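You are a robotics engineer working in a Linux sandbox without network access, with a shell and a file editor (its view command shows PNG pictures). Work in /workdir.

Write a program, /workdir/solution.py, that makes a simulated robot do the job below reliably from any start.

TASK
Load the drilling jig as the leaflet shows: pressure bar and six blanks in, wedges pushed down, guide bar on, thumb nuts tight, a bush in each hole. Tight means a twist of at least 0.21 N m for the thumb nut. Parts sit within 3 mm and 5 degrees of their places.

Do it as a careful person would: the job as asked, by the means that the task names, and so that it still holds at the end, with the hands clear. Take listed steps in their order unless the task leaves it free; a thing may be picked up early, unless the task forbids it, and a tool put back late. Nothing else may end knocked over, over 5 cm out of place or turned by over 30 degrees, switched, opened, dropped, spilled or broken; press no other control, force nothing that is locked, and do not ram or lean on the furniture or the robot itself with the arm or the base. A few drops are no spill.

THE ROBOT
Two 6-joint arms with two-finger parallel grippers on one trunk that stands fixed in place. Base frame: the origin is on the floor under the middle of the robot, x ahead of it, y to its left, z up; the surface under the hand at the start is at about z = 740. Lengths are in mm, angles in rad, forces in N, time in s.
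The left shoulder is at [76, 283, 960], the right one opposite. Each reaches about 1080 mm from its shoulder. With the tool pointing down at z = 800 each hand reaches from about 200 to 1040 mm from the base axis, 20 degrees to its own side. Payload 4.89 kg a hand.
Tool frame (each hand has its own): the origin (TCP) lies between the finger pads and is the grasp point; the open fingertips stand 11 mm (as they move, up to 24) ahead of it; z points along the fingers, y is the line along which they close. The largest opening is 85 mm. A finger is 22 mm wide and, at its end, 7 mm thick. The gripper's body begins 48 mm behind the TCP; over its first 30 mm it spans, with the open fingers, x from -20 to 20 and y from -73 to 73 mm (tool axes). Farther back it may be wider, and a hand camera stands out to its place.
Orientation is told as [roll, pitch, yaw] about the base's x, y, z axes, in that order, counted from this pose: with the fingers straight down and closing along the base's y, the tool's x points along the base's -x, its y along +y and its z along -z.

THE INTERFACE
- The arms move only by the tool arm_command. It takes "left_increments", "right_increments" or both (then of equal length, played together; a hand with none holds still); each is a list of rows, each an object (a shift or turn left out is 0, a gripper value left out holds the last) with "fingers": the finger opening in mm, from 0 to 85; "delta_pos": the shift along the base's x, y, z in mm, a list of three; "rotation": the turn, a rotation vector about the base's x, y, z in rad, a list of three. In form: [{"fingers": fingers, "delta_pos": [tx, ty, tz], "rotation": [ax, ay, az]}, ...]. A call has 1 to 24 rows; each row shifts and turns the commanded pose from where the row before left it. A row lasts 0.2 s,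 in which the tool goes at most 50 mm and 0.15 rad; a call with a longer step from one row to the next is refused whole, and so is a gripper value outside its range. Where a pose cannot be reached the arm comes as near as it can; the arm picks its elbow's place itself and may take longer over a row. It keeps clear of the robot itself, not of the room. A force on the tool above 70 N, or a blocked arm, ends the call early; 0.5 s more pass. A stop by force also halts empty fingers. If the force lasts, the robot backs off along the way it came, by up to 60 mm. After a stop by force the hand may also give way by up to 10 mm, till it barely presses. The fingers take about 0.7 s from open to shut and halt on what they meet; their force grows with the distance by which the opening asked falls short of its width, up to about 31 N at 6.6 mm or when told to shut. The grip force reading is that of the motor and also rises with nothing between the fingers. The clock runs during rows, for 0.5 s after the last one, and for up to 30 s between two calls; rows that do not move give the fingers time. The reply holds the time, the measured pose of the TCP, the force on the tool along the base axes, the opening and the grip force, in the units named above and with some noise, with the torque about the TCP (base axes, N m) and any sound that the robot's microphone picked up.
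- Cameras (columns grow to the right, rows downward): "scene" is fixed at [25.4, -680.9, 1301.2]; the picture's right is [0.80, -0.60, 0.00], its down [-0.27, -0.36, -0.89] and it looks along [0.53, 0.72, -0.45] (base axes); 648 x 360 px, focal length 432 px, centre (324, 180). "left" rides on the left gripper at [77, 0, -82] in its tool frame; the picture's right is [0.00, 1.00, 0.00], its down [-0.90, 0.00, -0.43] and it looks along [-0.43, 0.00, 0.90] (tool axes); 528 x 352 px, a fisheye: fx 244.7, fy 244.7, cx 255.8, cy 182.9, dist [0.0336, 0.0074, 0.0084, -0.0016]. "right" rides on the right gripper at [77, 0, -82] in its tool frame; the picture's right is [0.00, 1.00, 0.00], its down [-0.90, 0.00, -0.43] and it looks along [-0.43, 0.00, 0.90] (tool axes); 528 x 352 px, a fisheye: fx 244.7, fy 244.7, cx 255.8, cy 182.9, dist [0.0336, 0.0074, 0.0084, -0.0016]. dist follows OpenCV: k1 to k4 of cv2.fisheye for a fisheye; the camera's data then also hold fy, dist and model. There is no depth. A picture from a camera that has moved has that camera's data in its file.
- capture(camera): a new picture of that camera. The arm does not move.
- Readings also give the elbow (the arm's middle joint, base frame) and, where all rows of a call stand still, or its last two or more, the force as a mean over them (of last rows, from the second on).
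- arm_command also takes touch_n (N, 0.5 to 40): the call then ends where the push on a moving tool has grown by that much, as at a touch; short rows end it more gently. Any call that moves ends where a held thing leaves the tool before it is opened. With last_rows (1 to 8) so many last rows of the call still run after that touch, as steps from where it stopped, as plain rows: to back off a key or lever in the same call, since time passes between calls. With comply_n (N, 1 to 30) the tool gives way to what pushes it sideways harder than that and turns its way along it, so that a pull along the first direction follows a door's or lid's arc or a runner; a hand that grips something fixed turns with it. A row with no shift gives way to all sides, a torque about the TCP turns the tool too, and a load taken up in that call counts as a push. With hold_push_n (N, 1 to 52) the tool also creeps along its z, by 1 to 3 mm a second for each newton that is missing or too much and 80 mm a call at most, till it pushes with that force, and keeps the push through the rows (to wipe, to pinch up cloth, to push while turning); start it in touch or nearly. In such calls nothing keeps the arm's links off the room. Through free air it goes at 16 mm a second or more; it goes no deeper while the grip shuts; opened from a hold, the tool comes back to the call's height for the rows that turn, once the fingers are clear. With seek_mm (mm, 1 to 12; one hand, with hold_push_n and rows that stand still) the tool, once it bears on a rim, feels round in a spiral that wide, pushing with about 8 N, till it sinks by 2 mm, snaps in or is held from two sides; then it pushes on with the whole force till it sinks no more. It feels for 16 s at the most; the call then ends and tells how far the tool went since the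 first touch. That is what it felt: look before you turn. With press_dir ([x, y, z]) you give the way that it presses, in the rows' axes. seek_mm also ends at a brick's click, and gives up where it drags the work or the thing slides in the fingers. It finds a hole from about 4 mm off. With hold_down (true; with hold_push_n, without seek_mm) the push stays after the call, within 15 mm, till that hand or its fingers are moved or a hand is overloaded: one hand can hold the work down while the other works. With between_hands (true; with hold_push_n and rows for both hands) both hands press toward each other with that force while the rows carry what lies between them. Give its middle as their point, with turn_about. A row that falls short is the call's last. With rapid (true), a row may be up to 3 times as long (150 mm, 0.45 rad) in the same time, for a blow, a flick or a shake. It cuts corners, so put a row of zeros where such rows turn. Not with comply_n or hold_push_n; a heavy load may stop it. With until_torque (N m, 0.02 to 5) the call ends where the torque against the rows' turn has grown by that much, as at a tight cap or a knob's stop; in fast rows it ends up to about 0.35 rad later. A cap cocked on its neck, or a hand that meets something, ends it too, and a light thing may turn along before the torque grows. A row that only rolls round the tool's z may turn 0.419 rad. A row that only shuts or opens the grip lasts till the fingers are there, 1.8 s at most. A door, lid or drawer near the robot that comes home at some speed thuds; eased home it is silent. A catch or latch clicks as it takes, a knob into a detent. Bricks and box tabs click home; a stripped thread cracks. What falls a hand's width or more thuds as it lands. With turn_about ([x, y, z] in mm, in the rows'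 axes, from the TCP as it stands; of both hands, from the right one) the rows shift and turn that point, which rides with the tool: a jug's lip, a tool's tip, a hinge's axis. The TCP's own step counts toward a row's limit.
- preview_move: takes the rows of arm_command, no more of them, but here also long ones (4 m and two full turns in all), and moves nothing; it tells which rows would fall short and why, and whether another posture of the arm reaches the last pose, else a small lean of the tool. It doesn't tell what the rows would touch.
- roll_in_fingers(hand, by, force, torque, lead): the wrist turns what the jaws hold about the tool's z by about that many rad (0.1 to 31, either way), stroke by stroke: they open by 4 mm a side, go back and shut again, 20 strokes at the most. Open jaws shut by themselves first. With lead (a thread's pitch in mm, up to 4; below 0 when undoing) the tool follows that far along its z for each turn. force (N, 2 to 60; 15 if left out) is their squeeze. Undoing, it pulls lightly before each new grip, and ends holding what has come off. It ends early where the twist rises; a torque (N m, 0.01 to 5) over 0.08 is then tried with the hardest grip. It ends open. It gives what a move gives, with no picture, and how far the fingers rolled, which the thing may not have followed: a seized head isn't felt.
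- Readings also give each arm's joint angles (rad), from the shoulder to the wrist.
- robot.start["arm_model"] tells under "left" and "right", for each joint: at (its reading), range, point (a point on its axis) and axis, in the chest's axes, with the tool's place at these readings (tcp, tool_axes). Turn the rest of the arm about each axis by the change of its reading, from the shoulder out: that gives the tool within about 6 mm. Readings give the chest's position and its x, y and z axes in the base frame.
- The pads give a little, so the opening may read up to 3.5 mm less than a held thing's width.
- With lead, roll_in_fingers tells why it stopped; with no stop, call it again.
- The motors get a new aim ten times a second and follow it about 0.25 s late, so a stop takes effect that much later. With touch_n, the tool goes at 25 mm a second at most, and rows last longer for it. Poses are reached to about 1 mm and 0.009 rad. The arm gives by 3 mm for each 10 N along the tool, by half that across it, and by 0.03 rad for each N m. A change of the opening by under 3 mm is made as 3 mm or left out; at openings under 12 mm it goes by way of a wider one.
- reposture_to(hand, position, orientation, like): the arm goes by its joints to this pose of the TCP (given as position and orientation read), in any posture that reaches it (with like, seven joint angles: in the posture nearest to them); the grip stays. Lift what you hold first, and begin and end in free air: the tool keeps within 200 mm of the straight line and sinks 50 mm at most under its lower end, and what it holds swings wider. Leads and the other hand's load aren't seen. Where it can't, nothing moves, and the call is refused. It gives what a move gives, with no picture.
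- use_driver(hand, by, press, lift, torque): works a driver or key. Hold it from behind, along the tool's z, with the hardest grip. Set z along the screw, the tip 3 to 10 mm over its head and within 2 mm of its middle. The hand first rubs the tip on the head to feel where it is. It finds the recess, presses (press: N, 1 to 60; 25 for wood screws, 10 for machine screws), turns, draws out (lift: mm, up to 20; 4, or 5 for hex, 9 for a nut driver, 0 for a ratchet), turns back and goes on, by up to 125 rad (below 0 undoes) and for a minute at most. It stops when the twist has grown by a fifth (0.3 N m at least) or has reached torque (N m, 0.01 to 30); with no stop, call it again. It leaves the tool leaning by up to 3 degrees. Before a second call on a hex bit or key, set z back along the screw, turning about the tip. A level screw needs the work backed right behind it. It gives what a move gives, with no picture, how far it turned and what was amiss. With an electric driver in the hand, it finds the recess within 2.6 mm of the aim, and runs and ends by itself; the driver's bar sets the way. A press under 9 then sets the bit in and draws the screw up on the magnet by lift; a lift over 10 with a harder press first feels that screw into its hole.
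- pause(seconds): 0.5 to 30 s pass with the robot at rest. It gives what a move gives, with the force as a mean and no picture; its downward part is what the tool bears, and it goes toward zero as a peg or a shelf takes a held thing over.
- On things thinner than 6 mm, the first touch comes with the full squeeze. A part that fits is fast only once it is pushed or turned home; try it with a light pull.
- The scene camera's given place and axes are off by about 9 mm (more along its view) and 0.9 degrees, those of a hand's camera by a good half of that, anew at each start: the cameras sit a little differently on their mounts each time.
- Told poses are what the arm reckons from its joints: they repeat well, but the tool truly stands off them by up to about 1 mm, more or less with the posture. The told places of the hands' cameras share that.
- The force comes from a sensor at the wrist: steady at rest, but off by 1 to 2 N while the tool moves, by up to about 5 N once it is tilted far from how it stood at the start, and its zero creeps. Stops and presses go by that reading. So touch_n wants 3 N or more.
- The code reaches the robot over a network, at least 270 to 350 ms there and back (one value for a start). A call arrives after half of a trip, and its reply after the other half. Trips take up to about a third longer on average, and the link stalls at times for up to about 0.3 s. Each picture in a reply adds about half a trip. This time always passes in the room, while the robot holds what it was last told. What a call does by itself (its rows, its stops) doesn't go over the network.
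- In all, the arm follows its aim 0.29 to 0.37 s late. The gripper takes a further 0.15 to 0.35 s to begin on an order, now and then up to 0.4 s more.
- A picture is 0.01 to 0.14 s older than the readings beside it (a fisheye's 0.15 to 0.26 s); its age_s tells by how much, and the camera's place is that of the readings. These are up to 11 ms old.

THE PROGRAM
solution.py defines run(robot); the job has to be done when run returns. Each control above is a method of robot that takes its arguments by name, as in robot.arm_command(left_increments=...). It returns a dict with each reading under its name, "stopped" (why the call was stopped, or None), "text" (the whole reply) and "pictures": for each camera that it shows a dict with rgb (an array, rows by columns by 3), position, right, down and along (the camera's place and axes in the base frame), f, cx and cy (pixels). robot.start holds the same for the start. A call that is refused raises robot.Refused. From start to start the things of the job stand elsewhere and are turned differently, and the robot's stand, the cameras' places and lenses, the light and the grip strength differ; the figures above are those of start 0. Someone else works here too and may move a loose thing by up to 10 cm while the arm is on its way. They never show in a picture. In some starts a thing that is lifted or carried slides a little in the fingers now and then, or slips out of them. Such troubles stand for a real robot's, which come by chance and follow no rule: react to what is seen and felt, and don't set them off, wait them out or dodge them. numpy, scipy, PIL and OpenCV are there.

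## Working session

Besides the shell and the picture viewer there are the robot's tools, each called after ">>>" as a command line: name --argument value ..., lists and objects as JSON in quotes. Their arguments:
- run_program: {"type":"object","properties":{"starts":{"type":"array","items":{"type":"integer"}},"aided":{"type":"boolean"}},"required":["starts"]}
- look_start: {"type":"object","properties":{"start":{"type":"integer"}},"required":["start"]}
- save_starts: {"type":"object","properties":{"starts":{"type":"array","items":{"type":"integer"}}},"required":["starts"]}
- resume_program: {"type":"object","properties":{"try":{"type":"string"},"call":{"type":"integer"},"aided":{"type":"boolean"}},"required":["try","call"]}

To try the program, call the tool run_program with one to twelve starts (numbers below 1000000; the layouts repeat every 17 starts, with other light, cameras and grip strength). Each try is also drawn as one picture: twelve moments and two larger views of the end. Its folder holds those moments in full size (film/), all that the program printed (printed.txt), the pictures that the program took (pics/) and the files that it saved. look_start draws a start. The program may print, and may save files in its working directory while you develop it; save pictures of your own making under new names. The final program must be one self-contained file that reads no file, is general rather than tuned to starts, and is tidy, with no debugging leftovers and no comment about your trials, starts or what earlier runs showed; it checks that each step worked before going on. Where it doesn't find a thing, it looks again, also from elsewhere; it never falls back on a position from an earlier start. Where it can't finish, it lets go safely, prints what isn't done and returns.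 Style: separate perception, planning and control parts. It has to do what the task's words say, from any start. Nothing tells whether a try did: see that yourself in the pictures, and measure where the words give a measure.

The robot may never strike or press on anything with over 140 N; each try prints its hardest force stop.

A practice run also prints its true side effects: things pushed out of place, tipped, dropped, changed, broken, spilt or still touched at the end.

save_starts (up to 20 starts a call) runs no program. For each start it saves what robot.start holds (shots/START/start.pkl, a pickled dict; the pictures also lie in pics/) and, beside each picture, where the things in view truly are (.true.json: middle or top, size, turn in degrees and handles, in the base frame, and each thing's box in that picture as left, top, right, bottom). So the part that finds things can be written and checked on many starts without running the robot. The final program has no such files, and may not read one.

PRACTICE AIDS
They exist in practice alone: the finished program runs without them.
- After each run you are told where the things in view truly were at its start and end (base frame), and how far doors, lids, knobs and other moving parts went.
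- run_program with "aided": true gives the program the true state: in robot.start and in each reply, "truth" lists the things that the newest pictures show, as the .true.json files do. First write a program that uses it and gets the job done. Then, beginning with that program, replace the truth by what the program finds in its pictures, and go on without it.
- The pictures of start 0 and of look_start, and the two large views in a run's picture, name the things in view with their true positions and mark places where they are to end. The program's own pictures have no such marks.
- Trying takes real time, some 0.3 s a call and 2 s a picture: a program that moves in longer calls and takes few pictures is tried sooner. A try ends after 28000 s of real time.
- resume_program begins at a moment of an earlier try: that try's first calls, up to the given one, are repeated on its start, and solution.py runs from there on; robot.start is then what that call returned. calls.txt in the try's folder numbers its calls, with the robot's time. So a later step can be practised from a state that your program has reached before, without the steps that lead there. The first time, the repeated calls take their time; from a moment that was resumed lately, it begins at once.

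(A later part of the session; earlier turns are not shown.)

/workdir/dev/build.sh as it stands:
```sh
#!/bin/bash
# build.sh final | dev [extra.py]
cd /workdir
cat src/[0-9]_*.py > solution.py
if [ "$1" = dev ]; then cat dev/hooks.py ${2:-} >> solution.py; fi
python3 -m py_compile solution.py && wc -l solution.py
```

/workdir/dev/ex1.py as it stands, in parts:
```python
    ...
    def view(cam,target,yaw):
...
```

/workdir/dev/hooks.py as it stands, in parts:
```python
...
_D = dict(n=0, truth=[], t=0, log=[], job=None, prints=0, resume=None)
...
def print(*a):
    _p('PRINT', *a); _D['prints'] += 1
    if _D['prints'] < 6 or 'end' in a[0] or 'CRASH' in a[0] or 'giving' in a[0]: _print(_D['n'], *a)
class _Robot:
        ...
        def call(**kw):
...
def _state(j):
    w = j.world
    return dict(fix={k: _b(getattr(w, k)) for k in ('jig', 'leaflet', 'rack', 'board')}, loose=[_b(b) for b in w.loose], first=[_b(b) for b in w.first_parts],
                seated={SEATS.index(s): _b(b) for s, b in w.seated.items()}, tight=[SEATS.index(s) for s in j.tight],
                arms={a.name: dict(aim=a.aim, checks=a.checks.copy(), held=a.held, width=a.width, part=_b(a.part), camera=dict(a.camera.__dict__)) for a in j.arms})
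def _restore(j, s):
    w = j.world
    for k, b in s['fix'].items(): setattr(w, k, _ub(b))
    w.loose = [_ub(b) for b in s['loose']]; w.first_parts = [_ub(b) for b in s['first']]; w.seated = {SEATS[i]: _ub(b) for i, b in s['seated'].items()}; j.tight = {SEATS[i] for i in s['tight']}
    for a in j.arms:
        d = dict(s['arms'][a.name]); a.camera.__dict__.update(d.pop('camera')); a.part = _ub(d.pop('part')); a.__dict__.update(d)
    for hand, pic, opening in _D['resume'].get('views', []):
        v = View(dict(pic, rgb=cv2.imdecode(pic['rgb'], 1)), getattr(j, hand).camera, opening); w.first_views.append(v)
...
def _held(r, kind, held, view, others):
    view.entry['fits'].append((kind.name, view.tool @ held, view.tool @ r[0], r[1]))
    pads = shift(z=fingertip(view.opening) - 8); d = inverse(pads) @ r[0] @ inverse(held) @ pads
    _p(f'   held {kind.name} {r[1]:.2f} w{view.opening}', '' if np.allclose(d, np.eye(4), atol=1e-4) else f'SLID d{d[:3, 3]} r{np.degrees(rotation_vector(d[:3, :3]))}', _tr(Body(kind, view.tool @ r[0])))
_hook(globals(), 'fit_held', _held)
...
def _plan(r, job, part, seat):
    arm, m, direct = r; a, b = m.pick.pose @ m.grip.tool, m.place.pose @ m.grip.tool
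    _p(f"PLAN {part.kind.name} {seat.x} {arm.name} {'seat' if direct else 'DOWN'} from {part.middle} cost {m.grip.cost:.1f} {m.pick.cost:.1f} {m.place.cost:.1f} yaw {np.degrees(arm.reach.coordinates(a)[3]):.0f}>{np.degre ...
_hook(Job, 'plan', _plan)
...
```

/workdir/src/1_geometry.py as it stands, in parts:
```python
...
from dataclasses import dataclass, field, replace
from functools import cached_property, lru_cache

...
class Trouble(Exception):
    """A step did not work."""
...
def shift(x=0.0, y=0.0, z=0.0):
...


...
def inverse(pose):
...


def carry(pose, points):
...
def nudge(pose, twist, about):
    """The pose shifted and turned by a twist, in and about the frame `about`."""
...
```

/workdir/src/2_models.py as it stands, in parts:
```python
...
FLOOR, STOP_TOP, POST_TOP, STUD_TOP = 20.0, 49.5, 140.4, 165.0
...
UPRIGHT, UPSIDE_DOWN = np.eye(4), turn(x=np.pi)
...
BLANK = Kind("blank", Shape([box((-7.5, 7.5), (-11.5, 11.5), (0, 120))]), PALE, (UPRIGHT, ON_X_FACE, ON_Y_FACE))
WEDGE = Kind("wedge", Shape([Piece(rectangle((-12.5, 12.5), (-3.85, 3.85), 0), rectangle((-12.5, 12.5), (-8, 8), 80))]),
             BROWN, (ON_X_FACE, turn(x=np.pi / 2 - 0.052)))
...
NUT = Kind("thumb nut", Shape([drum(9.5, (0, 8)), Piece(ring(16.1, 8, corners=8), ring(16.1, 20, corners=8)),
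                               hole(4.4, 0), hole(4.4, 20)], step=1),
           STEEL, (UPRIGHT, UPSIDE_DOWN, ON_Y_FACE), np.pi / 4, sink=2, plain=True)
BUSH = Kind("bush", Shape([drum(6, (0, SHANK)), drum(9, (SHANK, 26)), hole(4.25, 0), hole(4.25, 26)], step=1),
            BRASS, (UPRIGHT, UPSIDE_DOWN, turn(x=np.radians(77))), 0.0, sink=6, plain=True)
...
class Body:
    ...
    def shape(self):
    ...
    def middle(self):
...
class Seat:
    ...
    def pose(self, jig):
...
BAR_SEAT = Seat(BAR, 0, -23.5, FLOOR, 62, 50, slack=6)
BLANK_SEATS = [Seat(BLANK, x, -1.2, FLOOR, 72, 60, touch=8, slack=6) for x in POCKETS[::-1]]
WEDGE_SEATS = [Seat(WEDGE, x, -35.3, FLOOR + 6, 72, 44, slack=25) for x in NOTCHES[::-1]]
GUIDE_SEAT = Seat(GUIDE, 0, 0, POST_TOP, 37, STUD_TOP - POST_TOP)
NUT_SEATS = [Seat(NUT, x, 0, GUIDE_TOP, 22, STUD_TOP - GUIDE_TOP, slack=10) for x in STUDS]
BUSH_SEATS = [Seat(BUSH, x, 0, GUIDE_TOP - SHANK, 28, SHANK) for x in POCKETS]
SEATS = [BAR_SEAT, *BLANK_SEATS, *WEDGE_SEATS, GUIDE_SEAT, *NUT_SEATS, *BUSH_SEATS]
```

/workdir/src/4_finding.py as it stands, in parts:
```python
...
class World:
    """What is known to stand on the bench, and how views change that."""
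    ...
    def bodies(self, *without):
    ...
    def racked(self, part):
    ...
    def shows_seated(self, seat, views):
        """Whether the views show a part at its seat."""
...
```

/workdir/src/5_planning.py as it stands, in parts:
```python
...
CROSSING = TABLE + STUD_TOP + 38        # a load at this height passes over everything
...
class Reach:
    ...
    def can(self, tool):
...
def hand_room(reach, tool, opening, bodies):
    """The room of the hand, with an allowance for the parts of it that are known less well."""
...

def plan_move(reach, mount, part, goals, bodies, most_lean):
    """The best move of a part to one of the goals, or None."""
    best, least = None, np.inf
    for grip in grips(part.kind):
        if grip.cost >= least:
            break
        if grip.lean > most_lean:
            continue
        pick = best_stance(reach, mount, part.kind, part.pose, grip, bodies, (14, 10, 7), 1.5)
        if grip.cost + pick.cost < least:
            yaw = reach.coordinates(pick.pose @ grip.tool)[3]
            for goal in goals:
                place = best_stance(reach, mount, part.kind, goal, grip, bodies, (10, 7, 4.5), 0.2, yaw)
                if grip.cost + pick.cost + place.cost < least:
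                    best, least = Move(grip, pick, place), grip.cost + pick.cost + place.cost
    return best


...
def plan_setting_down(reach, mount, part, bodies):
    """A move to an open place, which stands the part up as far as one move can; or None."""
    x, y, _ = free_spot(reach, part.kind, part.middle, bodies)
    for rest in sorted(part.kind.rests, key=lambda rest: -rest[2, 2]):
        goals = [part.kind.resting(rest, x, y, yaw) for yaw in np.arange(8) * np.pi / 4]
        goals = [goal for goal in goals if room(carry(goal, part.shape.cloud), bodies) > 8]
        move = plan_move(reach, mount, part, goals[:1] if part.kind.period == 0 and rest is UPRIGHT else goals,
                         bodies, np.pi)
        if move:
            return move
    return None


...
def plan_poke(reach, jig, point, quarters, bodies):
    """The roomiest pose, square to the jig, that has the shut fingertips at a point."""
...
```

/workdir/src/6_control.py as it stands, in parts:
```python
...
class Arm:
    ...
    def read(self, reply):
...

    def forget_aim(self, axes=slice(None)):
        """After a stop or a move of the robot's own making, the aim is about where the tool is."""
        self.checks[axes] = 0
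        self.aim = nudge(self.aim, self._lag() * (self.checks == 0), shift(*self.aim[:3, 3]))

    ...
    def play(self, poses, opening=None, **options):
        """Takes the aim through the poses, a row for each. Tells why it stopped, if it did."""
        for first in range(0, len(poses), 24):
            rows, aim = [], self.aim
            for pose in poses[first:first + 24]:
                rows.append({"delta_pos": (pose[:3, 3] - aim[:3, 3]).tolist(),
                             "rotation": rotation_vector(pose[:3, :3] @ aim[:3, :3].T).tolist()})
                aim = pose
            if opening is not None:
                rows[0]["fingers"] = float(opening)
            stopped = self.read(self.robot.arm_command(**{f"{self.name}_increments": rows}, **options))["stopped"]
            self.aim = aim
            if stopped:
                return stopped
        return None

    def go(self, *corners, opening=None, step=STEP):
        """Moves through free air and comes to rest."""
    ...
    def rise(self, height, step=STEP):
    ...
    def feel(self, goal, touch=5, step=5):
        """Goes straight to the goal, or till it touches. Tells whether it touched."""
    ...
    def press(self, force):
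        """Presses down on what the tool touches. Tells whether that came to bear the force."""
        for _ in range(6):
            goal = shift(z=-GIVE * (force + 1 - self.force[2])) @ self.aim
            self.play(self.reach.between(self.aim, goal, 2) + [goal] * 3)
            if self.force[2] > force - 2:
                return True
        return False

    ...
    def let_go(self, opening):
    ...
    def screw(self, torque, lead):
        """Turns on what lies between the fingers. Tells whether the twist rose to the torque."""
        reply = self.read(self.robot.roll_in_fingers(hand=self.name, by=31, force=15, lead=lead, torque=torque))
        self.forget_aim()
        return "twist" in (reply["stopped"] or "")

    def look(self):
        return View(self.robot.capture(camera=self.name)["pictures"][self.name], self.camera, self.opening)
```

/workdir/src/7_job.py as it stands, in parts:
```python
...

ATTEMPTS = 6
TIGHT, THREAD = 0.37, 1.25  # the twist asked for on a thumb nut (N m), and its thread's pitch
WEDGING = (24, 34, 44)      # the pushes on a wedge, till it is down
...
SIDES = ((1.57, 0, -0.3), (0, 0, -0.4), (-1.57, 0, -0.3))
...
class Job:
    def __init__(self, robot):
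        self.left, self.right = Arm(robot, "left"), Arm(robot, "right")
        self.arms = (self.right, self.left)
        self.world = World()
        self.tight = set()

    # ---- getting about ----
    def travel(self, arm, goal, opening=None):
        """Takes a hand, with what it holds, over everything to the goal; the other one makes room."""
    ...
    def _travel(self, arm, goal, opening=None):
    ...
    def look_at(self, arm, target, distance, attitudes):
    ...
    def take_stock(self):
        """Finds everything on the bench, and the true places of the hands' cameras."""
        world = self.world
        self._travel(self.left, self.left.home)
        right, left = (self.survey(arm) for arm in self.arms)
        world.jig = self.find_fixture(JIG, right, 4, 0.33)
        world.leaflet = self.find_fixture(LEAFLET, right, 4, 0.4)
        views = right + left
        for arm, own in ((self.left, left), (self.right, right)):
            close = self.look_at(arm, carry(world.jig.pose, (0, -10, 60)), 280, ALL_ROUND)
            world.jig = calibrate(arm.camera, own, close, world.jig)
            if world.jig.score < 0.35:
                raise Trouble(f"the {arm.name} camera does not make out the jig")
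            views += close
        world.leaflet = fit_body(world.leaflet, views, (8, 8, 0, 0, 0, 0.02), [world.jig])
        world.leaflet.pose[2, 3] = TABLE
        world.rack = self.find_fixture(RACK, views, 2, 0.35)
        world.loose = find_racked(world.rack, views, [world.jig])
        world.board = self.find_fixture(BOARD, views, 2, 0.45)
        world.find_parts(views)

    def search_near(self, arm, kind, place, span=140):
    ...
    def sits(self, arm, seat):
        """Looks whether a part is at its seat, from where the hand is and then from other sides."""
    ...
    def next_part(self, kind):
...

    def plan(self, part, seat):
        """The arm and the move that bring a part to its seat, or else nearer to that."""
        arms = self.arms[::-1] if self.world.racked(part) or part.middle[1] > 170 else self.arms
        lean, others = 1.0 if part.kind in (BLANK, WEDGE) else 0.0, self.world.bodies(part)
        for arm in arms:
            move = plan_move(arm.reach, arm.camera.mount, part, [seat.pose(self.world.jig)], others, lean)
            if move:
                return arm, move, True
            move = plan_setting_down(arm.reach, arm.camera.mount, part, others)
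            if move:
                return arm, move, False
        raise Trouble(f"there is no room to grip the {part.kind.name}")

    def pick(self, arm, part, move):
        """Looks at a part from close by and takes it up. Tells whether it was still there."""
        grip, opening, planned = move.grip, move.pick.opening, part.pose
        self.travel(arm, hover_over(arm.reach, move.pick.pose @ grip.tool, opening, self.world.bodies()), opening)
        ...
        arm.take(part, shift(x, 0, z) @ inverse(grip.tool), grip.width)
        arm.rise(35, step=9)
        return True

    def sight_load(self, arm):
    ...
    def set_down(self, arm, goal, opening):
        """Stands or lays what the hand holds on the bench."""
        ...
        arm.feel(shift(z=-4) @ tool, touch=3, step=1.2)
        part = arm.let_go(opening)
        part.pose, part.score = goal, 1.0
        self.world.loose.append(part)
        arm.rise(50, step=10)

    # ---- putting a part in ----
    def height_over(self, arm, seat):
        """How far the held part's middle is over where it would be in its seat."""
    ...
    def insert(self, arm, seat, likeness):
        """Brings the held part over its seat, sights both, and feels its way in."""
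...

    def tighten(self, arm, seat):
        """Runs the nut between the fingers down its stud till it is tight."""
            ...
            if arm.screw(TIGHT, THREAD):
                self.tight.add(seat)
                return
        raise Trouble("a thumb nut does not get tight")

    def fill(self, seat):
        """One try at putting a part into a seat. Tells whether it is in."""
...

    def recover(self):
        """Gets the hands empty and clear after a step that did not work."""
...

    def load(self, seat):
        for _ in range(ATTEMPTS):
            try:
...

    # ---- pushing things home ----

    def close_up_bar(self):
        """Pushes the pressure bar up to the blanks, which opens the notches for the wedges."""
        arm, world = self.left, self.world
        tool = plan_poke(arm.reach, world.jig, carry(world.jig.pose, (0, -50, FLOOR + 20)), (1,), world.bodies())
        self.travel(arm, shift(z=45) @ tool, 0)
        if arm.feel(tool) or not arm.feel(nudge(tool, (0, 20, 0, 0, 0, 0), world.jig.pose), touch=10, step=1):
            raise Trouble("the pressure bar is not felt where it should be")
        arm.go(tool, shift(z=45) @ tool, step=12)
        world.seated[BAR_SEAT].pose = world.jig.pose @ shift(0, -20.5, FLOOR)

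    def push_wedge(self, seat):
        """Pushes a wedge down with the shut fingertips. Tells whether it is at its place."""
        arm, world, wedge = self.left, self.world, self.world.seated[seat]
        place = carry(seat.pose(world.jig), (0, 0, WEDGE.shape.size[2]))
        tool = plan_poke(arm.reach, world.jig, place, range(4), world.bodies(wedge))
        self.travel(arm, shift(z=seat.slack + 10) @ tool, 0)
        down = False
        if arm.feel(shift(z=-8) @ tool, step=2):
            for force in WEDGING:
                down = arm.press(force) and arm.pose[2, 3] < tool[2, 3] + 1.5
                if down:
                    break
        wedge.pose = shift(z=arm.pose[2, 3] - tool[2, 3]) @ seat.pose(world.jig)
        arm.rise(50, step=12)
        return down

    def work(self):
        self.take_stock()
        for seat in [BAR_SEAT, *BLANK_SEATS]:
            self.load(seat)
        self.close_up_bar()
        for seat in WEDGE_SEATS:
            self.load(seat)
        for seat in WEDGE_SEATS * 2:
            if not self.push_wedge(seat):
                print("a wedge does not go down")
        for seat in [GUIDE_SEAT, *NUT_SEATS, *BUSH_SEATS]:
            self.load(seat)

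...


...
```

```bash
cd /workdir; python3 - <<'E'
def sub(f,a,b):
    s=open(f).read(); assert s.count(a)==1,(f,a,s.count(a))
    open(f,'w').write(s.replace(a,b))
J='src/7_job.py'
sub(J,"        self.tight = set()\n","")
sub(J,"                self.tight.add(seat)\n","")
s=open(J).read()
a=s.index("    def plan(self, part, seat):"); b=s.index("    def pick(self")
s=s[:a]+'''    def plan(self, part, seat):
        """The arm and the move that bring a part to its seat or else into the open, and how to make it."""
        arms = self.arms[::-1] if self.world.racked(part) or part.middle[1] > 170 else self.arms
        to_seat = partial(plan_move, goals=[seat.pose(self.world.jig)], most_lean=float(part.kind in (BLANK, WEDGE)))
        ways = ((to_seat, partial(self.put_in, seat)), (plan_setting_down, self.put_aside), (plan_drag, self.drag))
        for (planner, make), arm in itertools.product(ways, arms):
            move = planner(arm.reach, arm.camera.mount, part, self.world.bodies(part))
            if move:
                return arm, move, make
        raise Trouble(f"there is no room to grip the {part.kind.name}")

'''+s[b:]
s=s.replace('''"""Looks at a part from close by and takes it up. Tells whether it was still there."""''','''"""Looks at a part from close by and grips it. Tells whether it was still there."""''')
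s=s.replace('''        arm.rise(35, step=9)
        return True
''','''        return True
''')
s=s.replace('''        part = arm.let_go(opening)
        part.pose, part.score = goal, 1.0
        self.world.loose.append(part)
        arm.rise(50, step=10)
''','''        self.leave(arm, goal, opening)

    def leave(self, arm, pose, opening):
        part = arm.let_go(opening)
        part.pose, part.score = pose, 1.0
        self.world.loose.append(part)
        arm.rise(50, step=10)

    def put_aside(self, arm, move):
        arm.rise(LIFT, step=9)
        self.set_down(arm, move.place.pose, move.place.opening)

    def drag(self, arm, move):
        arm.feel(shift(*(move.place.pose - move.pick.pose)[:3, 3] + (0, 0, 1)) @ arm.aim, touch=15)
        self.leave(arm, shift(z=-1) @ arm.pose @ arm.held, move.place.opening)
''')
a=s.index("    def fill(self, seat):"); b=s.index("    def recover(self):")
s=s[:a]+'''    def put_in(self, seat, arm, move):
        world, part, opening = self.world, arm.part, move.place.opening
        arm.rise(LIFT, step=9)
        self.insert(arm, seat, inverse(seat.pose(world.jig)) @ move.place.pose)
        if hand_room(arm.reach, shift(z=2) @ arm.pose, opening, world.bodies()) < 1:
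            opening = arm.width + 4.5
        if seat.kind is NUT:
            arm.part = None
            self.tighten(arm)
        else:
            arm.let_go(opening)
        part.pose = shift(z=max(self.height_over(arm, seat), 0) * (seat.kind is WEDGE)) @ seat.pose(world.jig)
        world.seated[seat] = part
        arm.rise(50, step=12)
        if seat.kind is not WEDGE and not self.sits(arm, seat):
            del world.seated[seat]
            raise Trouble(f"the {seat.kind.name} does not sit where it should")

    def fill(self, seat):
        """Gets a part into a seat, if need be by way of an open place."""
        for _ in range(MOVES):
            part = self.next_part(seat.kind)
            if not part.upright and part.score < 1:
                self.search_near(self.arms[int(part.middle[1] > 170)], part.kind, part.middle, 30)
                part = self.next_part(seat.kind)
            arm, move, make = self.plan(part, seat)
            if self.pick(arm, part, move):
                make(arm, move)
            else:
                self.world.loose.remove(part)
                self.search_near(arm, part.kind, part.middle)
            if seat in self.world.seated:
                return
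        raise Trouble(f"the {seat.kind.name} is not to be brought to the jig")

'''+s[b:]
s=s.replace("    def tighten(self, arm, seat):","    def tighten(self, arm):")
a=s.index("    def load(self, seat):"); b=s.index("    # ---- pushing things home ----")
s=s[:a]+s[b:]
a=s.index("    # ---- pushing things home ----")
s=s[:a]+'''    # ---- pushing things home ----

    def poke_over(self, point, quarters, height, *touched):
        """Brings shut fingertips over a point. Gives the arm, and the pose that has them at the point."""
        for arm in self.arms[::-1]:
            tool = plan_poke(arm.reach, self.world.jig, point, quarters, self.world.bodies(*touched))
            if arm.reach.can(shift(z=CROSSING - point[2]) @ tool):
                self.travel(arm, shift(z=height) @ tool, 0)
                return arm, tool
        raise Trouble("the jig is out of reach")

    def close_up_bar(self):
        """Pushes the pressure bar up to the blanks, which opens the notches for the wedges."""
        jig = self.world.jig
        arm, tool = self.poke_over(carry(jig.pose, (0, -50, FLOOR + 20)), (1,), 45)
        if arm.feel(tool) or not arm.feel(nudge(tool, (0, 20, 0, 0, 0, 0), jig.pose), touch=10, step=1):
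            raise Trouble("the pressure bar is not felt where it should be")
        arm.go(tool, shift(z=45) @ tool, step=12)
        self.world.seated[BAR_SEAT].pose = jig.pose @ shift(0, -20.5, FLOOR)

    def push_wedge(self, seat):
        """Pushes a wedge down to its place with the shut fingertips."""
        wedge, place = self.world.seated[seat], seat.pose(self.world.jig)
        arm, tool = self.poke_over(carry(place, (0, 0, WEDGE.shape.size[2])), range(4), seat.slack + 10, wedge)
        down = (arm.feel(shift(z=-8) @ tool, step=2)
                and any(arm.press(force) and arm.pose[2, 3] < tool[2, 3] + 1.5 for force in WEDGING))
        wedge.pose = shift(z=arm.pose[2, 3] - tool[2, 3]) @ place
        arm.rise(50, step=12)
        if not down:
            raise Trouble("a wedge does not go down")

    # ---- the whole ----

    def inspect(self):
        """Looks the loaded jig over; a bush that has come out is put in again."""
        arm, world = self.right, self.world
        views = self.look_at(arm, carry(world.jig.pose, (0, -20, 100)), 260, SIDES)
        for seat in SEATS:
            if seat not in world.seated:
                self.fill(seat)
            elif not (world.shows_seated(seat, views) or self.sits(arm, seat)):
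                if seat.kind is BUSH:
                    del world.seated[seat]
                raise Trouble(f"the {seat.kind.name} is not seen at its place")

    def steps(self):
        def filling(seats):
            return [(f"{seat.kind.name} in place", partial(self.fill, seat)) for seat in seats]

        # Each wedge is pushed twice, since the other one's push may ease it.
        return [("things found", self.take_stock), *filling([BAR_SEAT, *BLANK_SEATS]),
                ("pressure bar against the blanks", self.close_up_bar), *filling(WEDGE_SEATS),
                *[("wedge pushed down", partial(self.push_wedge, seat)) for seat in WEDGE_SEATS * 2],
                *filling([GUIDE_SEAT, *NUT_SEATS, *BUSH_SEATS]), ("last look", self.inspect)]

    def attempt(self, step):
        """Tries a step a few times, each time with empty hands. Tells whether it worked."""
        for _ in range(ATTEMPTS):
            try:
                self.recover()
                step()
                return True
            except Trouble as trouble:
                print(f"trouble: {trouble}")
        return False

    def withdraw(self):
        for arm in self.arms:
            self._travel(arm, arm.home)


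def run(robot):
    job = Job(robot)
    steps = job.steps()
    while steps and job.attempt(steps[0][1]):
        del steps[0]
    if not job.attempt(job.withdraw):
        steps.append(("hands clear", None))
    if steps:
        print("not done: " + ", ".join(name for name, _ in steps))
'''
s=s.replace("ATTEMPTS = 6\n","ATTEMPTS, MOVES = 5, 6      # the tries at a step, and the moves of a part within one\nLIFT = 35.0                 # a part is lifted this far gently\n")
s=s.replace("        world = self.world\n        self._travel(self.left, self.left.home)","        world = self.world = World()\n        self._travel(self.left, self.left.home)")
open(J,'w').write(s)
sub('src/1_geometry.py',"cached_property, lru_cache","cached_property, lru_cache, partial")
P='src/5_planning.py'
sub(P,"def plan_move(reach, mount, part, goals, bodies, most_lean):","def plan_move(reach, mount, part, bodies, goals, most_lean=np.pi):")
sub(P,'''        move = plan_move(reach, mount, part, goals[:1] if part.kind.period == 0 and rest is UPRIGHT else goals,
                         bodies, np.pi)''','''        move = plan_move(reach, mount, part, bodies, goals[:1] if part.kind.period == 0 and rest is UPRIGHT else goals)''')
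C='src/6_control.py'
sub(C,'''    def forget_aim(''','''    def call(self, control, **arguments):
        try:
            return getattr(self.robot, control)(**arguments)
        except self.robot.Refused as refusal:
            raise Trouble(f"{control} was refused: {refusal}") from refusal

    def forget_aim(''')
sub(C,'''self.read(self.robot.arm_command(**{f"{self.name}_increments": rows}, **options))["stopped"]''','''self.read(self.call("arm_command", **{f"{self.name}_increments": rows}, **options))["stopped"]''')
sub(C,'''self.robot.roll_in_fingers(hand=self.name,''','''self.call("roll_in_fingers", hand=self.name,''')
sub(C,'''self.robot.capture(camera=self.name)''','''self.call("capture", camera=self.name)''')
H='dev/hooks.py'
sub(H,", tight=[SEATS.index(s) for s in j.tight],",",")
sub(H,"; j.tight = {SEATS[i] for i in s['tight']}","")
sub(H,"arm, m, direct = r;","arm, m, make = r; way = getattr(make, '__name__', 'seat');")
sub(H,"{'seat' if direct else 'DOWN'}","{way}")
sub(H,"w{view.opening}', '' if","w{view.opening} F{[a for a in _D['job'].arms if a.part][0].force}', '' if")
sub(H,"'giving' in a[0]","'not done' in a[0]")
E
dev/build.sh dev; grep -n "def recover" -A14 src/7_job.py
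```

```text
1711 solution.py
283:    def recover(self):
284-        """Gets the hands empty and clear after a step that did not work."""
285-        for arm in self.arms:
286-            if arm.part and abs(arm.opening - arm.width) > 4:
287-                part = arm.let_go(min(max(arm.opening, arm.width) + 8, 85))
288-                arm.rise(40, step=12)
289-                self.search_near(arm, part.kind, part.middle)
290-            elif arm.part:
291-                x, y, _ = free_spot(arm.reach, arm.part.kind, arm.pose[:3, 3], self.world.bodies())
292-                pose = arm.pose @ arm.held
293-                self.set_down(arm, arm.part.kind.resting(frame(pose[:3, :3]), x, y), arm.width + 10)
294-
295-    # ---- pushing things home ----
296-
297-    def poke_over(self, point, quarters, height, *touched):
```

>>> run_program --starts '[36,39,52,44,47,43]' --aided true

```text
start 36: the program ran to its end; ended at 1048 s after 326 calls; force stops 0; side effects: none; picture: runs/025_start36/film.png
truly, at the start (base frame, mm): pressure bar middle [542.0, -80.0, 765.0], turned 41.0 degrees; guide bar middle [628.0, -287.0, 748.0], turned 178.0 degrees; slat blank middle [536.0, 120.0, 806.0], turned -61.0 degrees; slat blank middle [578.0, 143.0, 806.0], turned -61.0 degrees; slat blank middle [620.0, 167.0, 806.0], turned -61.0 degrees; slat blank middle [661.0, 190.0, 806.0], turned -61.0 degrees; slat blank middle [647.0, 118.0, 806.0], turned -61.0 degrees; slat blank middle [689.0, 141.0, 806.0], turned -61.0 degrees; clamping wedge middle [563.0, 71.0, 786.0], turned -61.0 degrees; clamping wedge middle [605.0, 94.0, 786.0], turned -61.0 degrees; drill bush middle [518.0, -218.0, 753.0], turned 158.0 degrees; drill bush middle [420.0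, -360.0, 753.0], turned 153.0 degrees; drill bush middle [806.0, -524.0, 753.0], turned 44.0 degrees; drill bush middle [846.0, -206.0, 753.0], turned 27.0 degrees; drill bush middle [564.0, -392.0, 753.0], turned 63.0 degrees; drill bush middle [550.0, -463.0, 753.0], turned 161.0 degrees
truly, at the end (base frame, mm): pressure bar middle [717.0, -81.0, 785.0], turned 90.0 degrees; guide bar middle [739.0, -80.0, 888.0], turned -90.0 degrees; slat blank middle [738.0, -165.0, 820.0], turned -90.0 degrees; slat blank middle [738.0, -131.0, 820.0], turned -90.0 degrees; slat blank middle [738.0, -29.0, 820.0], turned -90.0 degrees; slat blank middle [738.0, 5.0, 820.0], turned -90.0 degrees; slat blank middle [738.0, -97.0, 820.0], turned -90.0 degrees; slat blank middle [738.0, -63.0, 820.0], turned -90.0 degrees; clamping wedge middle [703.0, -131.0, 806.0], turned -90.0 degrees; clamping wedge middle [703.0, -29.0, 806.0], turned -90.0 degrees; drill bush middle [518.0, -218.0, 753.0], turned 158.0 degrees; drill bush middle [420.0, -360.0, 753.0], turned 153.0 degrees; drill bush middle [806.0, -524.0, 753.0], turned 44.0 degrees; drill bush middle [846.0, -206.0, 753.0], turned 27.0 degrees; drill bush middle [564.0, -392.0, 753.0], turned 63.0 degrees; drill bush middle [550.0, -463.0, 753.0], turned 161.0 degrees
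252 trouble: a thumb nut does not get tight
324 trouble: there is no room to grip the thumb nut
324 trouble: there is no room to grip the thumb nut
324 trouble: there is no room to grip the thumb nut
324 trouble: there is no room to grip the thumb nut
326 not done: thumb nut in place, bush in place, bush in place, bush in place, bush in place, bush in place, bush in place, last look
326 end; cpu 268 seated 11

start 39: the program ran to its end; ended at 1139 s after 448 calls; force stops 0; side effects: none; picture: runs/025_start39/film.png
truly, at the start (base frame, mm): pressure bar middle [409.0, -104.0, 765.0], turned 174.0 degrees; guide bar middle [672.0, -249.0, 748.0], turned 2.0 degrees; slat blank middle [625.0, 289.0, 806.0], turned -117.0 degrees; slat blank middle [668.0, 267.0, 806.0], turned -117.0 degrees; slat blank middle [710.0, 245.0, 806.0], turned -117.0 degrees; slat blank middle [753.0, 223.0, 806.0], turned -117.0 degrees; slat blank middle [685.0, 195.0, 806.0], turned -117.0 degrees; slat blank middle [727.0, 173.0, 806.0], turned -117.0 degrees; clamping wedge middle [599.0, 239.0, 786.0], turned -117.0 degrees; clamping wedge middle [642.0, 217.0, 786.0], turned -117.0 degrees; drill bush middle [807.0, -91.0, 753.0], turned 173.0 degrees; drill bush middle [671.0, -413.0, 753.0], turned -92.0 degrees; drill bush middle [459.0, -234.0, 753.0], turned 174.0 degrees; drill bush middle [567.0, -125.0, 753.0], turned 55.0 degrees; drill bush middle [758.0, -182.0, 753.0], turned 86.0 degrees; drill bush middle [786.0, 65.0, 753.0], turned -56.0 degrees
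truly, at the end (base frame, mm): pressure bar middle [667.0, -31.0, 785.0], turned -90.0 degrees; guide bar middle [687.0, -31.0, 903.0], turned 90.0 degrees; slat blank middle [688.0, 21.0, 820.0], turned -90.0 degrees; slat blank middle [688.0, 55.0, 820.0], turned -90.0 degrees; slat blank middle [688.0, -13.0, 820.0], turned -90.0 degrees; slat blank middle [688.0, -115.0, 820.0], turned -90.0 degrees; slat blank middle [688.0, -47.0, 820.0], turned -90.0 degrees; slat blank middle [688.0, -81.0, 820.0], turned -90.0 degrees; clamping wedge middle [653.0, -81.0, 806.0], turned -90.0 degrees; clamping wedge middle [653.0, 20.0, 806.0], turned -90.0 degrees; drill bush middle [671.0, -413.0, 753.0], turned -92.0 degrees; drill bush middle [459.0, -234.0, 753.0], turned 174.0 degrees; drill bush middle [567.0, -125.0, 753.0], turned 55.0 degrees; drill bush middle [786.0, 65.0, 753.0], turned -56.0 degrees; thumb nut middle [487.0, 33.0, 750.0], turned -7.0 degrees; thumb nut middle [771.0, -441.0, 750.0], turned -161.0 degrees
222 trouble: the right arm did not arrive: stopped in row 7 (right hand): the held thing left the tool; the commanded pose is now the measured one
284 trouble: no guide bar is to be found
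338 trouble: no guide bar is to be found
392 trouble: no guide bar is to be found
446 trouble: no guide bar is to be found
448 not done: guide bar in place, thumb nut in place, thumb nut in place, bush in place, bush in place, bush in place, bush in place, bush in place, bush in place, last look
448 end; cpu 160 seated 9

start 52: the program ran to its end; ended at 1296 s after 381 calls; force stops 0; side effects: none; picture: runs/025_start52/film.png
truly, at the start (base frame, mm): pressure bar middle [596.0, -21.0, 765.0], turned -91.0 degrees; guide bar middle [509.0, -52.0, 748.0], turned 99.0 degrees; slat blank middle [507.0, 229.0, 806.0], turned -70.0 degrees; slat blank middle [552.0, 246.0, 806.0], turned -70.0 degrees; slat blank middle [597.0, 262.0, 806.0], turned -70.0 degrees; slat blank middle [642.0, 279.0, 806.0], turned -70.0 degrees; slat blank middle [616.0, 210.0, 806.0], turned -70.0 degrees; slat blank middle [661.0, 227.0, 806.0], turned -70.0 degrees; clamping wedge middle [526.0, 176.0, 786.0], turned -70.0 degrees; clamping wedge middle [571.0, 193.0, 786.0], turned -70.0 degrees; drill bush middle [604.0, -229.0, 753.0], turned -17.0 degrees; drill bush middle [823.0, -454.0, 753.0], turned -144.0 degrees; drill bush middle [803.0, -253.0, 748.0], turned -116.0 degrees; drill bush middle [494.0, -315.0, 753.0], turned 61.0 degrees; drill bush middle [839.0, 41.0, 753.0], turned -21.0 degrees; drill bush middle [546.0, -333.0, 753.0], turned -94.0 degrees
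truly, at the end (base frame, mm): pressure bar middle [717.0, -31.0, 785.0], turned -90.0 degrees; guide bar middle [739.0, -30.0, 888.0], turned 90.0 degrees; slat blank middle [738.0, -13.0, 820.0], turned -90.0 degrees; slat blank middle [738.0, -115.0, 820.0], turned -90.0 degrees; slat blank middle [738.0, -47.0, 820.0], turned -90.0 degrees; slat blank middle [738.0, 55.0, 820.0], turned -90.0 degrees; slat blank middle [738.0, 21.0, 820.0], turned -90.0 degrees; slat blank middle [738.0, -81.0, 820.0], turned -90.0 degrees; clamping wedge middle [703.0, 21.0, 806.0], turned -90.0 degrees; clamping wedge middle [703.0, -81.0, 806.0], turned -90.0 degrees; drill bush middle [739.0, 22.0, 894.0], turned 44.0 degrees; drill bush middle [739.0, -80.0, 894.0], turned -39.0 degrees; drill bush middle [739.0, -115.0, 894.0], turned -123.0 degrees; drill bush middle [739.0, -12.0, 894.0], turned 121.0 degrees; drill bush middle [739.0, 55.0, 894.0], turned -37.0 degrees; drill bush middle [739.0, -46.0, 894.0], turned -34.0 degrees
253 trouble: the left arm did not arrive: None
381 end; cpu 103 seated 18

start 44: the program ran to its end; ended at 1053 s after 258 calls; force stops 0; side effects: none; picture: runs/025_start44/film.png
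truly, at the start (base frame, mm): pressure bar middle [537.0, 9.0, 765.0], turned -90.0 degrees; guide bar middle [463.0, -41.0, 748.0], turned -88.0 degrees; slat blank middle [493.0, 292.0, 806.0], turned -91.0 degrees; slat blank middle [541.0, 291.0, 806.0], turned -91.0 degrees; slat blank middle [589.0, 290.0, 806.0], turned -91.0 degrees; slat blank middle [637.0, 289.0, 806.0], turned -91.0 degrees; slat blank middle [587.0, 234.0, 806.0], turned -91.0 degrees; slat blank middle [635.0, 233.0, 806.0], turned -91.0 degrees; clamping wedge middle [491.0, 236.0, 786.0], turned -91.0 degrees; clamping wedge middle [539.0, 235.0, 786.0], turned -91.0 degrees; drill bush middle [645.0, -188.0, 753.0], turned -32.0 degrees; drill bush middle [810.0, -335.0, 753.0], turned -68.0 degrees; drill bush middle [815.0, -163.0, 753.0], turned 162.0 degrees; drill bush middle [697.0, -85.0, 748.0], turned 85.0 degrees; drill bush middle [708.0, 29.0, 753.0], turned -37.0 degrees; drill bush middle [718.0, -187.0, 753.0], turned -160.0 degrees
truly, at the end (base frame, mm): pressure bar middle [617.0, 19.0, 785.0], turned -90.0 degrees; guide bar middle [638.0, 20.0, 888.0], turned -90.0 degrees; slat blank middle [638.0, -31.0, 820.0], turned -90.0 degrees; slat blank middle [638.0, 71.0, 820.0], turned -90.0 degrees; slat blank middle [638.0, 3.0, 820.0], turned -90.0 degrees; slat blank middle [638.0, 105.0, 820.0], turned -90.0 degrees; slat blank middle [638.0, 37.0, 820.0], turned -90.0 degrees; slat blank middle [638.0, -65.0, 820.0], turned -90.0 degrees; clamping wedge middle [603.0, -32.0, 806.0], turned -90.0 degrees; clamping wedge middle [603.0, 71.0, 806.0], turned -90.0 degrees; drill bush middle [645.0, -188.0, 753.0], turned -32.0 degrees; drill bush middle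 [810.0, -335.0, 753.0], turned -68.0 degrees; drill bush middle [815.0, -163.0, 753.0], turned 162.0 degrees; drill bush middle [697.0, -85.0, 748.0], turned 85.0 degrees; drill bush middle [718.0, -187.0, 753.0], turned -160.0 degrees; thumb nut middle [638.0, -115.0, 906.0], turned 49.0 degrees
256 trouble: there is no room to grip the bush
256 trouble: there is no room to grip the bush
256 trouble: there is no room to grip the bush
256 trouble: there is no room to grip the bush
256 trouble: there is no room to grip the bush
258 not done: bush in place, bush in place, bush in place, bush in place, bush in place, bush in place, last look
258 end; cpu 1082 seated 12

start 47: the program ran to its end; ended at 1398 s after 405 calls; force stops 0; side effects: none; picture: runs/025_start47/film.png
truly, at the start (base frame, mm): pressure bar middle [465.0, -122.0, 765.0], turned 4.0 degrees; guide bar middle [678.0, -190.0, 748.0], turned 0.0 degrees; slat blank middle [494.0, 307.0, 806.0], turned -76.0 degrees; slat blank middle [541.0, 318.0, 806.0], turned -76.0 degrees; slat blank middle [588.0, 330.0, 806.0], turned -76.0 degrees; slat blank middle [634.0, 341.0, 806.0], turned -76.0 degrees; slat blank middle [601.0, 275.0, 806.0], turned -76.0 degrees; slat blank middle [647.0, 287.0, 806.0], turned -76.0 degrees; clamping wedge middle [508.0, 253.0, 786.0], turned -76.0 degrees; clamping wedge middle [554.0, 264.0, 786.0], turned -76.0 degrees; drill bush middle [936.0, -235.0, 753.0], turned 8.0 degrees; drill bush middle [883.0, -324.0, 753.0], turned 121.0 degrees; drill bush middle [553.0, -68.0, 753.0], turned -169.0 degrees; drill bush middle [537.0, -395.0, 753.0], turned 170.0 degrees; drill bush middle [762.0, -105.0, 753.0], turned -25.0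 degrees; drill bush middle [779.0, -34.0, 753.0], turned 0.0 degrees
truly, at the end (base frame, mm): pressure bar middle [667.0, 21.0, 785.0], turned 90.0 degrees; guide bar middle [689.0, 19.0, 888.0], turned 90.0 degrees; slat blank middle [688.0, -31.0, 820.0], turned -90.0 degrees; slat blank middle [688.0, -65.0, 820.0], turned -90.0 degrees; slat blank middle [688.0, 71.0, 820.0], turned -90.0 degrees; slat blank middle [688.0, 105.0, 820.0], turned -90.0 degrees; slat blank middle [688.0, 37.0, 820.0], turned -90.0 degrees; slat blank middle [688.0, 3.0, 820.0], turned -90.0 degrees; clamping wedge middle [653.0, -31.0, 806.0], turned -90.0 degrees; clamping wedge middle [653.0, 71.0, 806.0], turned -90.0 degrees; drill bush middle [688.0, -31.0, 894.0], turned 37.0 degrees; drill bush middle [688.0, -66.0, 894.0], turned -42.0 degrees; drill bush middle [688.0, 105.0, 894.0], turned -154.0 degrees; drill bush middle [689.0, 71.0, 894.0], turned -54.0 degrees; drill bush middle [688.0, 2.0, 894.0], turned -40.0 degrees; drill bush middle [688.0, 36.0, 894.0], turned -30.0 degrees
405 end; cpu 142 seated 18

start 43: the program ran to its end; ended at 1241 s after 356 calls; force stops 0; side effects: none; picture: runs/025_start43/film.png
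truly, at the start (base frame, mm): pressure bar middle [485.0, 97.0, 765.0], turned 7.0 degrees; guide bar middle [373.0, -162.0, 748.0], turned -67.0 degrees; slat blank middle [597.0, 225.0, 806.0], turned -87.0 degrees; slat blank middle [645.0, 227.0, 806.0], turned -87.0 degrees; slat blank middle [693.0, 229.0, 806.0], turned -87.0 degrees; slat blank middle [741.0, 231.0, 806.0], turned -87.0 degrees; slat blank middle [695.0, 173.0, 806.0], turned -87.0 degrees; slat blank middle [743.0, 175.0, 806.0], turned -87.0 degrees; clamping wedge middle [600.0, 169.0, 786.0], turned -87.0 degrees; clamping wedge middle [647.0, 171.0, 786.0], turned -87.0 degrees; drill bush middle [430.0, -374.0, 753.0], turned 40.0 degrees; drill bush middle [463.0, -453.0, 753.0], turned 29.0 degrees; drill bush middle [751.0, -72.0, 753.0], turned 170.0 degrees; drill bush middle [521.0, -237.0, 753.0], turned -27.0 degrees; drill bush middle [718.0, -113.0, 753.0], turned -117.0 degrees; drill bush middle [481.0, -377.0, 753.0], turned -81.0 degrees
truly, at the end (base frame, mm): pressure bar middle [617.0, -80.0, 785.0], turned 90.0 degrees; guide bar middle [639.0, -81.0, 888.0], turned -90.0 degrees; slat blank middle [638.0, -131.0, 820.0], turned -90.0 degrees; slat blank middle [638.0, -63.0, 820.0], turned -90.0 degrees; slat blank middle [638.0, -97.0, 820.0], turned -90.0 degrees; slat blank middle [638.0, -29.0, 820.0], turned -90.0 degrees; slat blank middle [638.0, -165.0, 820.0], turned -90.0 degrees; slat blank middle [638.0, 5.0, 820.0], turned -90.0 degrees; clamping wedge middle [603.0, -131.0, 806.0], turned -90.0 degrees; clamping wedge middle [603.0, -30.0, 806.0], turned -90.0 degrees; drill bush middle [639.0, -166.0, 894.0], turned -35.0 degrees; drill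 bush middle [639.0, -63.0, 894.0], turned -62.0 degrees; drill bush middle [639.0, -98.0, 894.0], turned -131.0 degrees; drill bush middle [638.0, 5.0, 894.0], turned -27.0 degrees; drill bush middle [639.0, -30.0, 894.0], turned -42.0 degrees; drill bush middle [639.0, -132.0, 894.0], turned -126.0 degrees
356 end; cpu 101 seated 18
```

```bash
cd /workdir; grep -n "PLAN thumb" -A22 runs/025_start36/log.txt | cut -c1-230 | head -70; echo; grep -n "PLAN guide" -A12 runs/025_start39/log.txt | cut -c1-230 | head -50
```

```text
110:[236 621s] PLAN thumb nut -135.1 right seat from [ 858.1 -413.1  750. ] cost 0.0 0.1 0.2 yaw 4>-0 slant 0>0 open 43.7 39.7
111-[238 627s]    fit1 thumb nut 0.65 d[-0.3  0.5  0. ] r[0.  0.  4.8] 
112-[240 632s]    feel False rest[0.7 0.4 0.2] rot[ 0.1  0.  -0.1] F[-0.3  0.4  0.4] w43.7
113-[244 642s]    held thumb nut 0.36 w29.7 F[-0.1  0.5  0.2]  
114-[244 642s]    fit1 guide bar 0.71 d[ 0.7 -0.1  0.7] r[ 0. -0.  0.] err[0.4 0.  0.8] tilt0
115-[246 647s]    feel True rest[ 0.4  0.4 11.6] rot[-0.2  0.   0.1] F[-0.1  0.8  1.3] w29.7
116-[247 669s]    ! roll_in_fingers the grip shut on nothing ['heard: thud', 'fingers rolled: 2.269', 'strokes: 2']
117-[247 669s]    screw False z902.5 F[-0.5  0.4  0.2] w0.0
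118-[248 671s]    ! roll_in_fingers the jaws are shut, and hold nothing ['fingers rolled: 0.0', 'strokes: 0']
119-[248 671s]    screw False z902.5 F[-0.7  0.4  0.3] w0.0
120-[249 674s]    ! roll_in_fingers the jaws are shut, and hold nothing ['fingers rolled: 0.0', 'strokes: 0']
121-[249 674s]    screw False z902.5 F[-0.4  0.4  0.2] w0.0
122-[250 676s]    ! roll_in_fingers the jaws are shut, and hold nothing ['fingers rolled: 0.0', 'strokes: 0']
123-[250 676s]    screw False z902.5 F[-0.8  0.5  0.1] w0.0
124-[251 679s]    ! roll_in_fingers the jaws are shut, and hold nothing ['fingers rolled: 0.0', 'strokes: 0']
125-[251 679s]    screw False z902.5 F[-0.4  0.3  0.3] w0.0
126-[252 682s]    ! roll_in_fingers the jaws are shut, and hold nothing ['fingers rolled: 0.0', 'strokes: 0']
127-[252 682s]    screw False z902.5 F[-0.3  0.6  0.3] w0.0
128-[252 682s] PRINT trouble: a thumb nut does not get tight
129:[252 682s] PLAN thumb nut -135.1 right seat from [ 702.1 -531.1  750. ] cost 0.0 0.1 0.2 yaw -7>0 slant 0>0 open 43.7 39.7
130-[256 691s]    fit1 thumb nut 0.63 d[-0.1  0.8  0. ] r[ 0.   0.  -7.1] 
131-[258 696s]    feel False rest[-0.  -0.1  0.6] rot[-0.  -0.1  0.1] F[0.  0.2 0.2] w43.9
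132-[263 708s]    held thumb nut 0.36 w29.7 F[0.1 0.6 0.3]  
133-[263 708s]    fit1 guide bar 0.71 d[-0.1  0.2 -0. ] r[ 0.  -0.   0.1] err[0.3 0.2 0.8] tilt0
134-[265 713s]    feel True rest[-0.2 -1.  10.2] rot[ 0.1  0.  -0.2] F[-0.6 -0.6  1. ] w29.7
135-[266 780s]    ! roll_in_fingers None ['fingers rolled: 17.977', 'strokes: 7']
136-[266 780s]    screw False z900.7 F[-0.3  0.8  0.4] w44.9
137-[267 846s]    ! roll_in_fingers None ['fingers rolled: 15.708', 'strokes: 6']
138-[267 846s]    screw False z898.3 F[-0.4  0.5 -0.3] w44.9
139-[268 883s]    ! roll_in_fingers the twist at the wrist rose to the torque asked for ['fingers rolled: 4.189', 'strokes: 4']
140-[268 883s]    screw True z898.2 F[-0.7  0.8  0.1] w44.9
141-[270 886s]    fit1 guide bar 0.81 d[-0.1 -0.1 -0.2] r[-0.   0.  -0.1] err[0.2 0.  0.5] tilt0
142-[270 886s]    fit1 thumb nut 0.66 d[-0.5 -0.6  0.1] r[ 0.   0.  -9.6] 
143-[288 923s] found thumb nut 
144-[306 966s] found thumb nut 
145-[324 1010s] found thumb nut 0.45[795. -23.]z1
146-[324 1010s]    foreign False [794.8 -22.9 750. ]
147-[324 1010s] PRINT trouble: there is no room to grip the thumb nut
148-[324 1010s] PRINT trouble: there is no room to grip the thumb nut
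149-[324 1010s] PRINT trouble: there is no room to grip the thumb nut
150-[324 1010s] PRINT trouble: there is no room to grip the thumb nut
151-[324 1010s] PRINT trouble: there is no room to grip the thumb nut

93:[210 556s] PLAN guide bar 0 right seat from [ 673.  -248.5  748. ] cost 1.4 0.3 0.4 yaw 2>90 slant 0>0 open 44 40
94-[213 566s]    fit1 guide bar 0.96 d[0.1 0.6 0. ] r[0.  0.  0.1] err[1.1 1.1 0. ] tilt0
95-[215 571s]    feel False rest[-0.3 -0.3 -0.3] rot[ 0.2  0.  -0. ] F[ 0.1 -0.4 -0.4] w43.9
96-[219 581s]    held guide bar 0.85 w29.9 F[ 0.3 -0.2 -3.4]  err[-0.7  0.6  0.3] tilt0
97-[219 581s]    jig 0.37 [688.4 -30.4 740.1] -90.2
98-[221 587s]    feel True rest[-0.2  1.1 15.1] rot[ 0.8 -0.1 -0.2] F[ 0.7  1.1 -3.7] w29.9
99-[222 589s]    ! arm_command stopped in row 7 (right hand): the held thing left the tool; the commanded pose is now the measured one []
100-[222 589s] PRINT trouble: the right arm did not arrive: stopped in row 7 (right hand): the held thing left the tool; the commanded pose is now the measured one
101-[230 605s] found guide bar 
102-[248 642s] found guide bar 
103-[266 687s] found guide bar 
104-[284 733s] found guide bar 
105-[284 733s] PRINT trouble: no guide bar is to be found
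```

```bash
cd /workdir; grep -n "did not arrive" -B6 -A6 runs/025_start52/log.txt | cut -c1-230; echo; tail -12 runs/025_start44/log.txt | cut -c1-230; grep -h "found" runs/025_start44/log.txt | head -5; grep -h "held guide" runs/025*/log.txt | cut -c1-200; grep -h SLID runs/025*/log.txt | cut -c1-200
```

```text
124-[247 940s]    screw False z899.8 F[0.5 0.2 0.1] w44.4
125-[248 978s]    ! roll_in_fingers the twist at the wrist rose to the torque asked for ['fingers rolled: 4.154', 'strokes: 4']
126-[248 978s]    screw True z899.9 F[0.2 0.  0.5] w44.8
127-[250 980s]    fit1 guide bar 0.81 d[-0.5 -0.   0.1] r[ 0. -0.  0.] err[-0.5  0.7  0.3] tilt0
128-[250 980s]    fit1 thumb nut 0.74 d[-0.6 -0.4  0.1] r[ -0.    0.  -19.5] 
129-[250 980s] PLAN bush -85 left seat from [838.8  41.2 753. ] cost 0.0 0.2 0.4 yaw -150>-135 slant 0>0 open 32 28
130:[253 993s] PRINT trouble: the left arm did not arrive: None
131-[253 993s] PLAN bush -85 left seat from [838.8  41.2 753. ] cost 0.0 0.2 0.4 yaw -150>-135 slant 0>0 open 32 28
132-[255 997s]    fit1 bush 0.73 d[-0.1 -0.2  0. ] r[0. 0. 0.] err[-0.3 -0.   0. ] tilt0
133-[257 1002s]    feel False rest[-0.2  0.  -0.2] rot[ 0.   0.2 -0. ] F[-0.2  0.4  0.4] w31.8
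134-[261 1009s]    held bush 0.43 w18.1 F[0.1 0.2 0.1]  err[-0.1  0.2 -0. ] tilt0
135-[261 1009s]    fit1 guide bar 0.77 d[0.5 0.2 0.1] r[ 0.  -0.   0.1] err[-0.1  0.9  0.4] tilt0
136-[263 1014s]    feel True rest[ 0.  -0.3 13.4] rot[-0.1 -0.2  0. ] F[0.2 0.5 1.3] w18.1

[253 976s]    screw False z899.8 F[ 0.5 -0.9 -0.1] w44.6
[254 1013s]    ! roll_in_fingers the twist at the wrist rose to the torque asked for ['fingers rolled: 4.014', 'strokes: 4']
[254 1013s]    screw True z899.7 F[ 0.8 -0.7 -0.4] w44.6
[256 1016s]    fit1 guide bar 0.81 d[-0.1 -0.4  0.1] r[ 0. -0.  0.] err[-0.7 -0.3  0.6] tilt0
[256 1016s]    fit1 thumb nut 0.67 d[-0.1  0.2  0.1] r[ -0.2  -0.1 -18. ] err[-0.5 -0.2  0.8] tilt0
[256 1016s] PRINT trouble: there is no room to grip the bush
[256 1016s] PRINT trouble: there is no room to grip the bush
[256 1016s] PRINT trouble: there is no room to grip the bush
[256 1016s] PRINT trouble: there is no room to grip the bush
[256 1016s] PRINT trouble: there is no room to grip the bush
[258 1053s] PRINT not done: bush in place, bush in place, bush in place, bush in place, bush in place, bush in place, last look
[258 1053s] PRINT end; cpu 1082 seated 12
[47 108s] found pressure bar 0.77[536.  10.]z1 0.34[547.  10.]z0 0.30[592. 419.]z0
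[47 108s] found guide bar 0.84[463. -41.]z1
[47 108s] found thumb nut 0.65[ 500. -250.]z1 0.57[ 469. -404.]z1
[47 108s] found bush 0.65[707.  29.]z1 0.59[ 645. -187.]z1 0.55[ 717. -186.]z1 0.52[ 814. -162.]z1 0.49[ 810. -335.]z1 0.31[695. -88.]z0
[231 610s]    held guide bar 0.85 w29.9 F[-0.4  0.3 -3.1]  err[ 0.8 -0.2  0.4] tilt0
[219 581s]    held guide bar 0.85 w29.9 F[ 0.3 -0.2 -3.4]  err[-0.7  0.6  0.3] tilt0
[217 586s]    held guide bar 0.93 w29.9 F[-0.3 -1.  -3.2]  err[-0.  -0.1  0.5] tilt0
[221 598s]    held guide bar 0.88 w29.9 F[ 0.2 -0.5 -4. ]  err[-0.1 -0.7 -0.1] tilt0
[215 574s]    held guide bar 0.85 w30.1 F[ 0.6 -0.2 -3.6]  err[-0.9 -0.  -0.2] tilt0
[215 571s]    held guide bar 0.90 w30.0 F[ 0.2  0.2 -3.4]  err[-0.1  0.1 -0. ] tilt0
[176 470s]    held wedge 0.61 w24.8 F[-0.3  0.1 -0.7] SLID d[-0.  0.  0.] r[0. 2. 0.] err[-1.5 -0.4  0.4] tilt0
[55 155s]    held pressure bar 0.87 w18.0 F[ 0.4  0.2 -0.9] SLID d[0.  0.  3.4] r[0. 0. 0.] err[ 0.2  0.1 -3.7] tilt0
```

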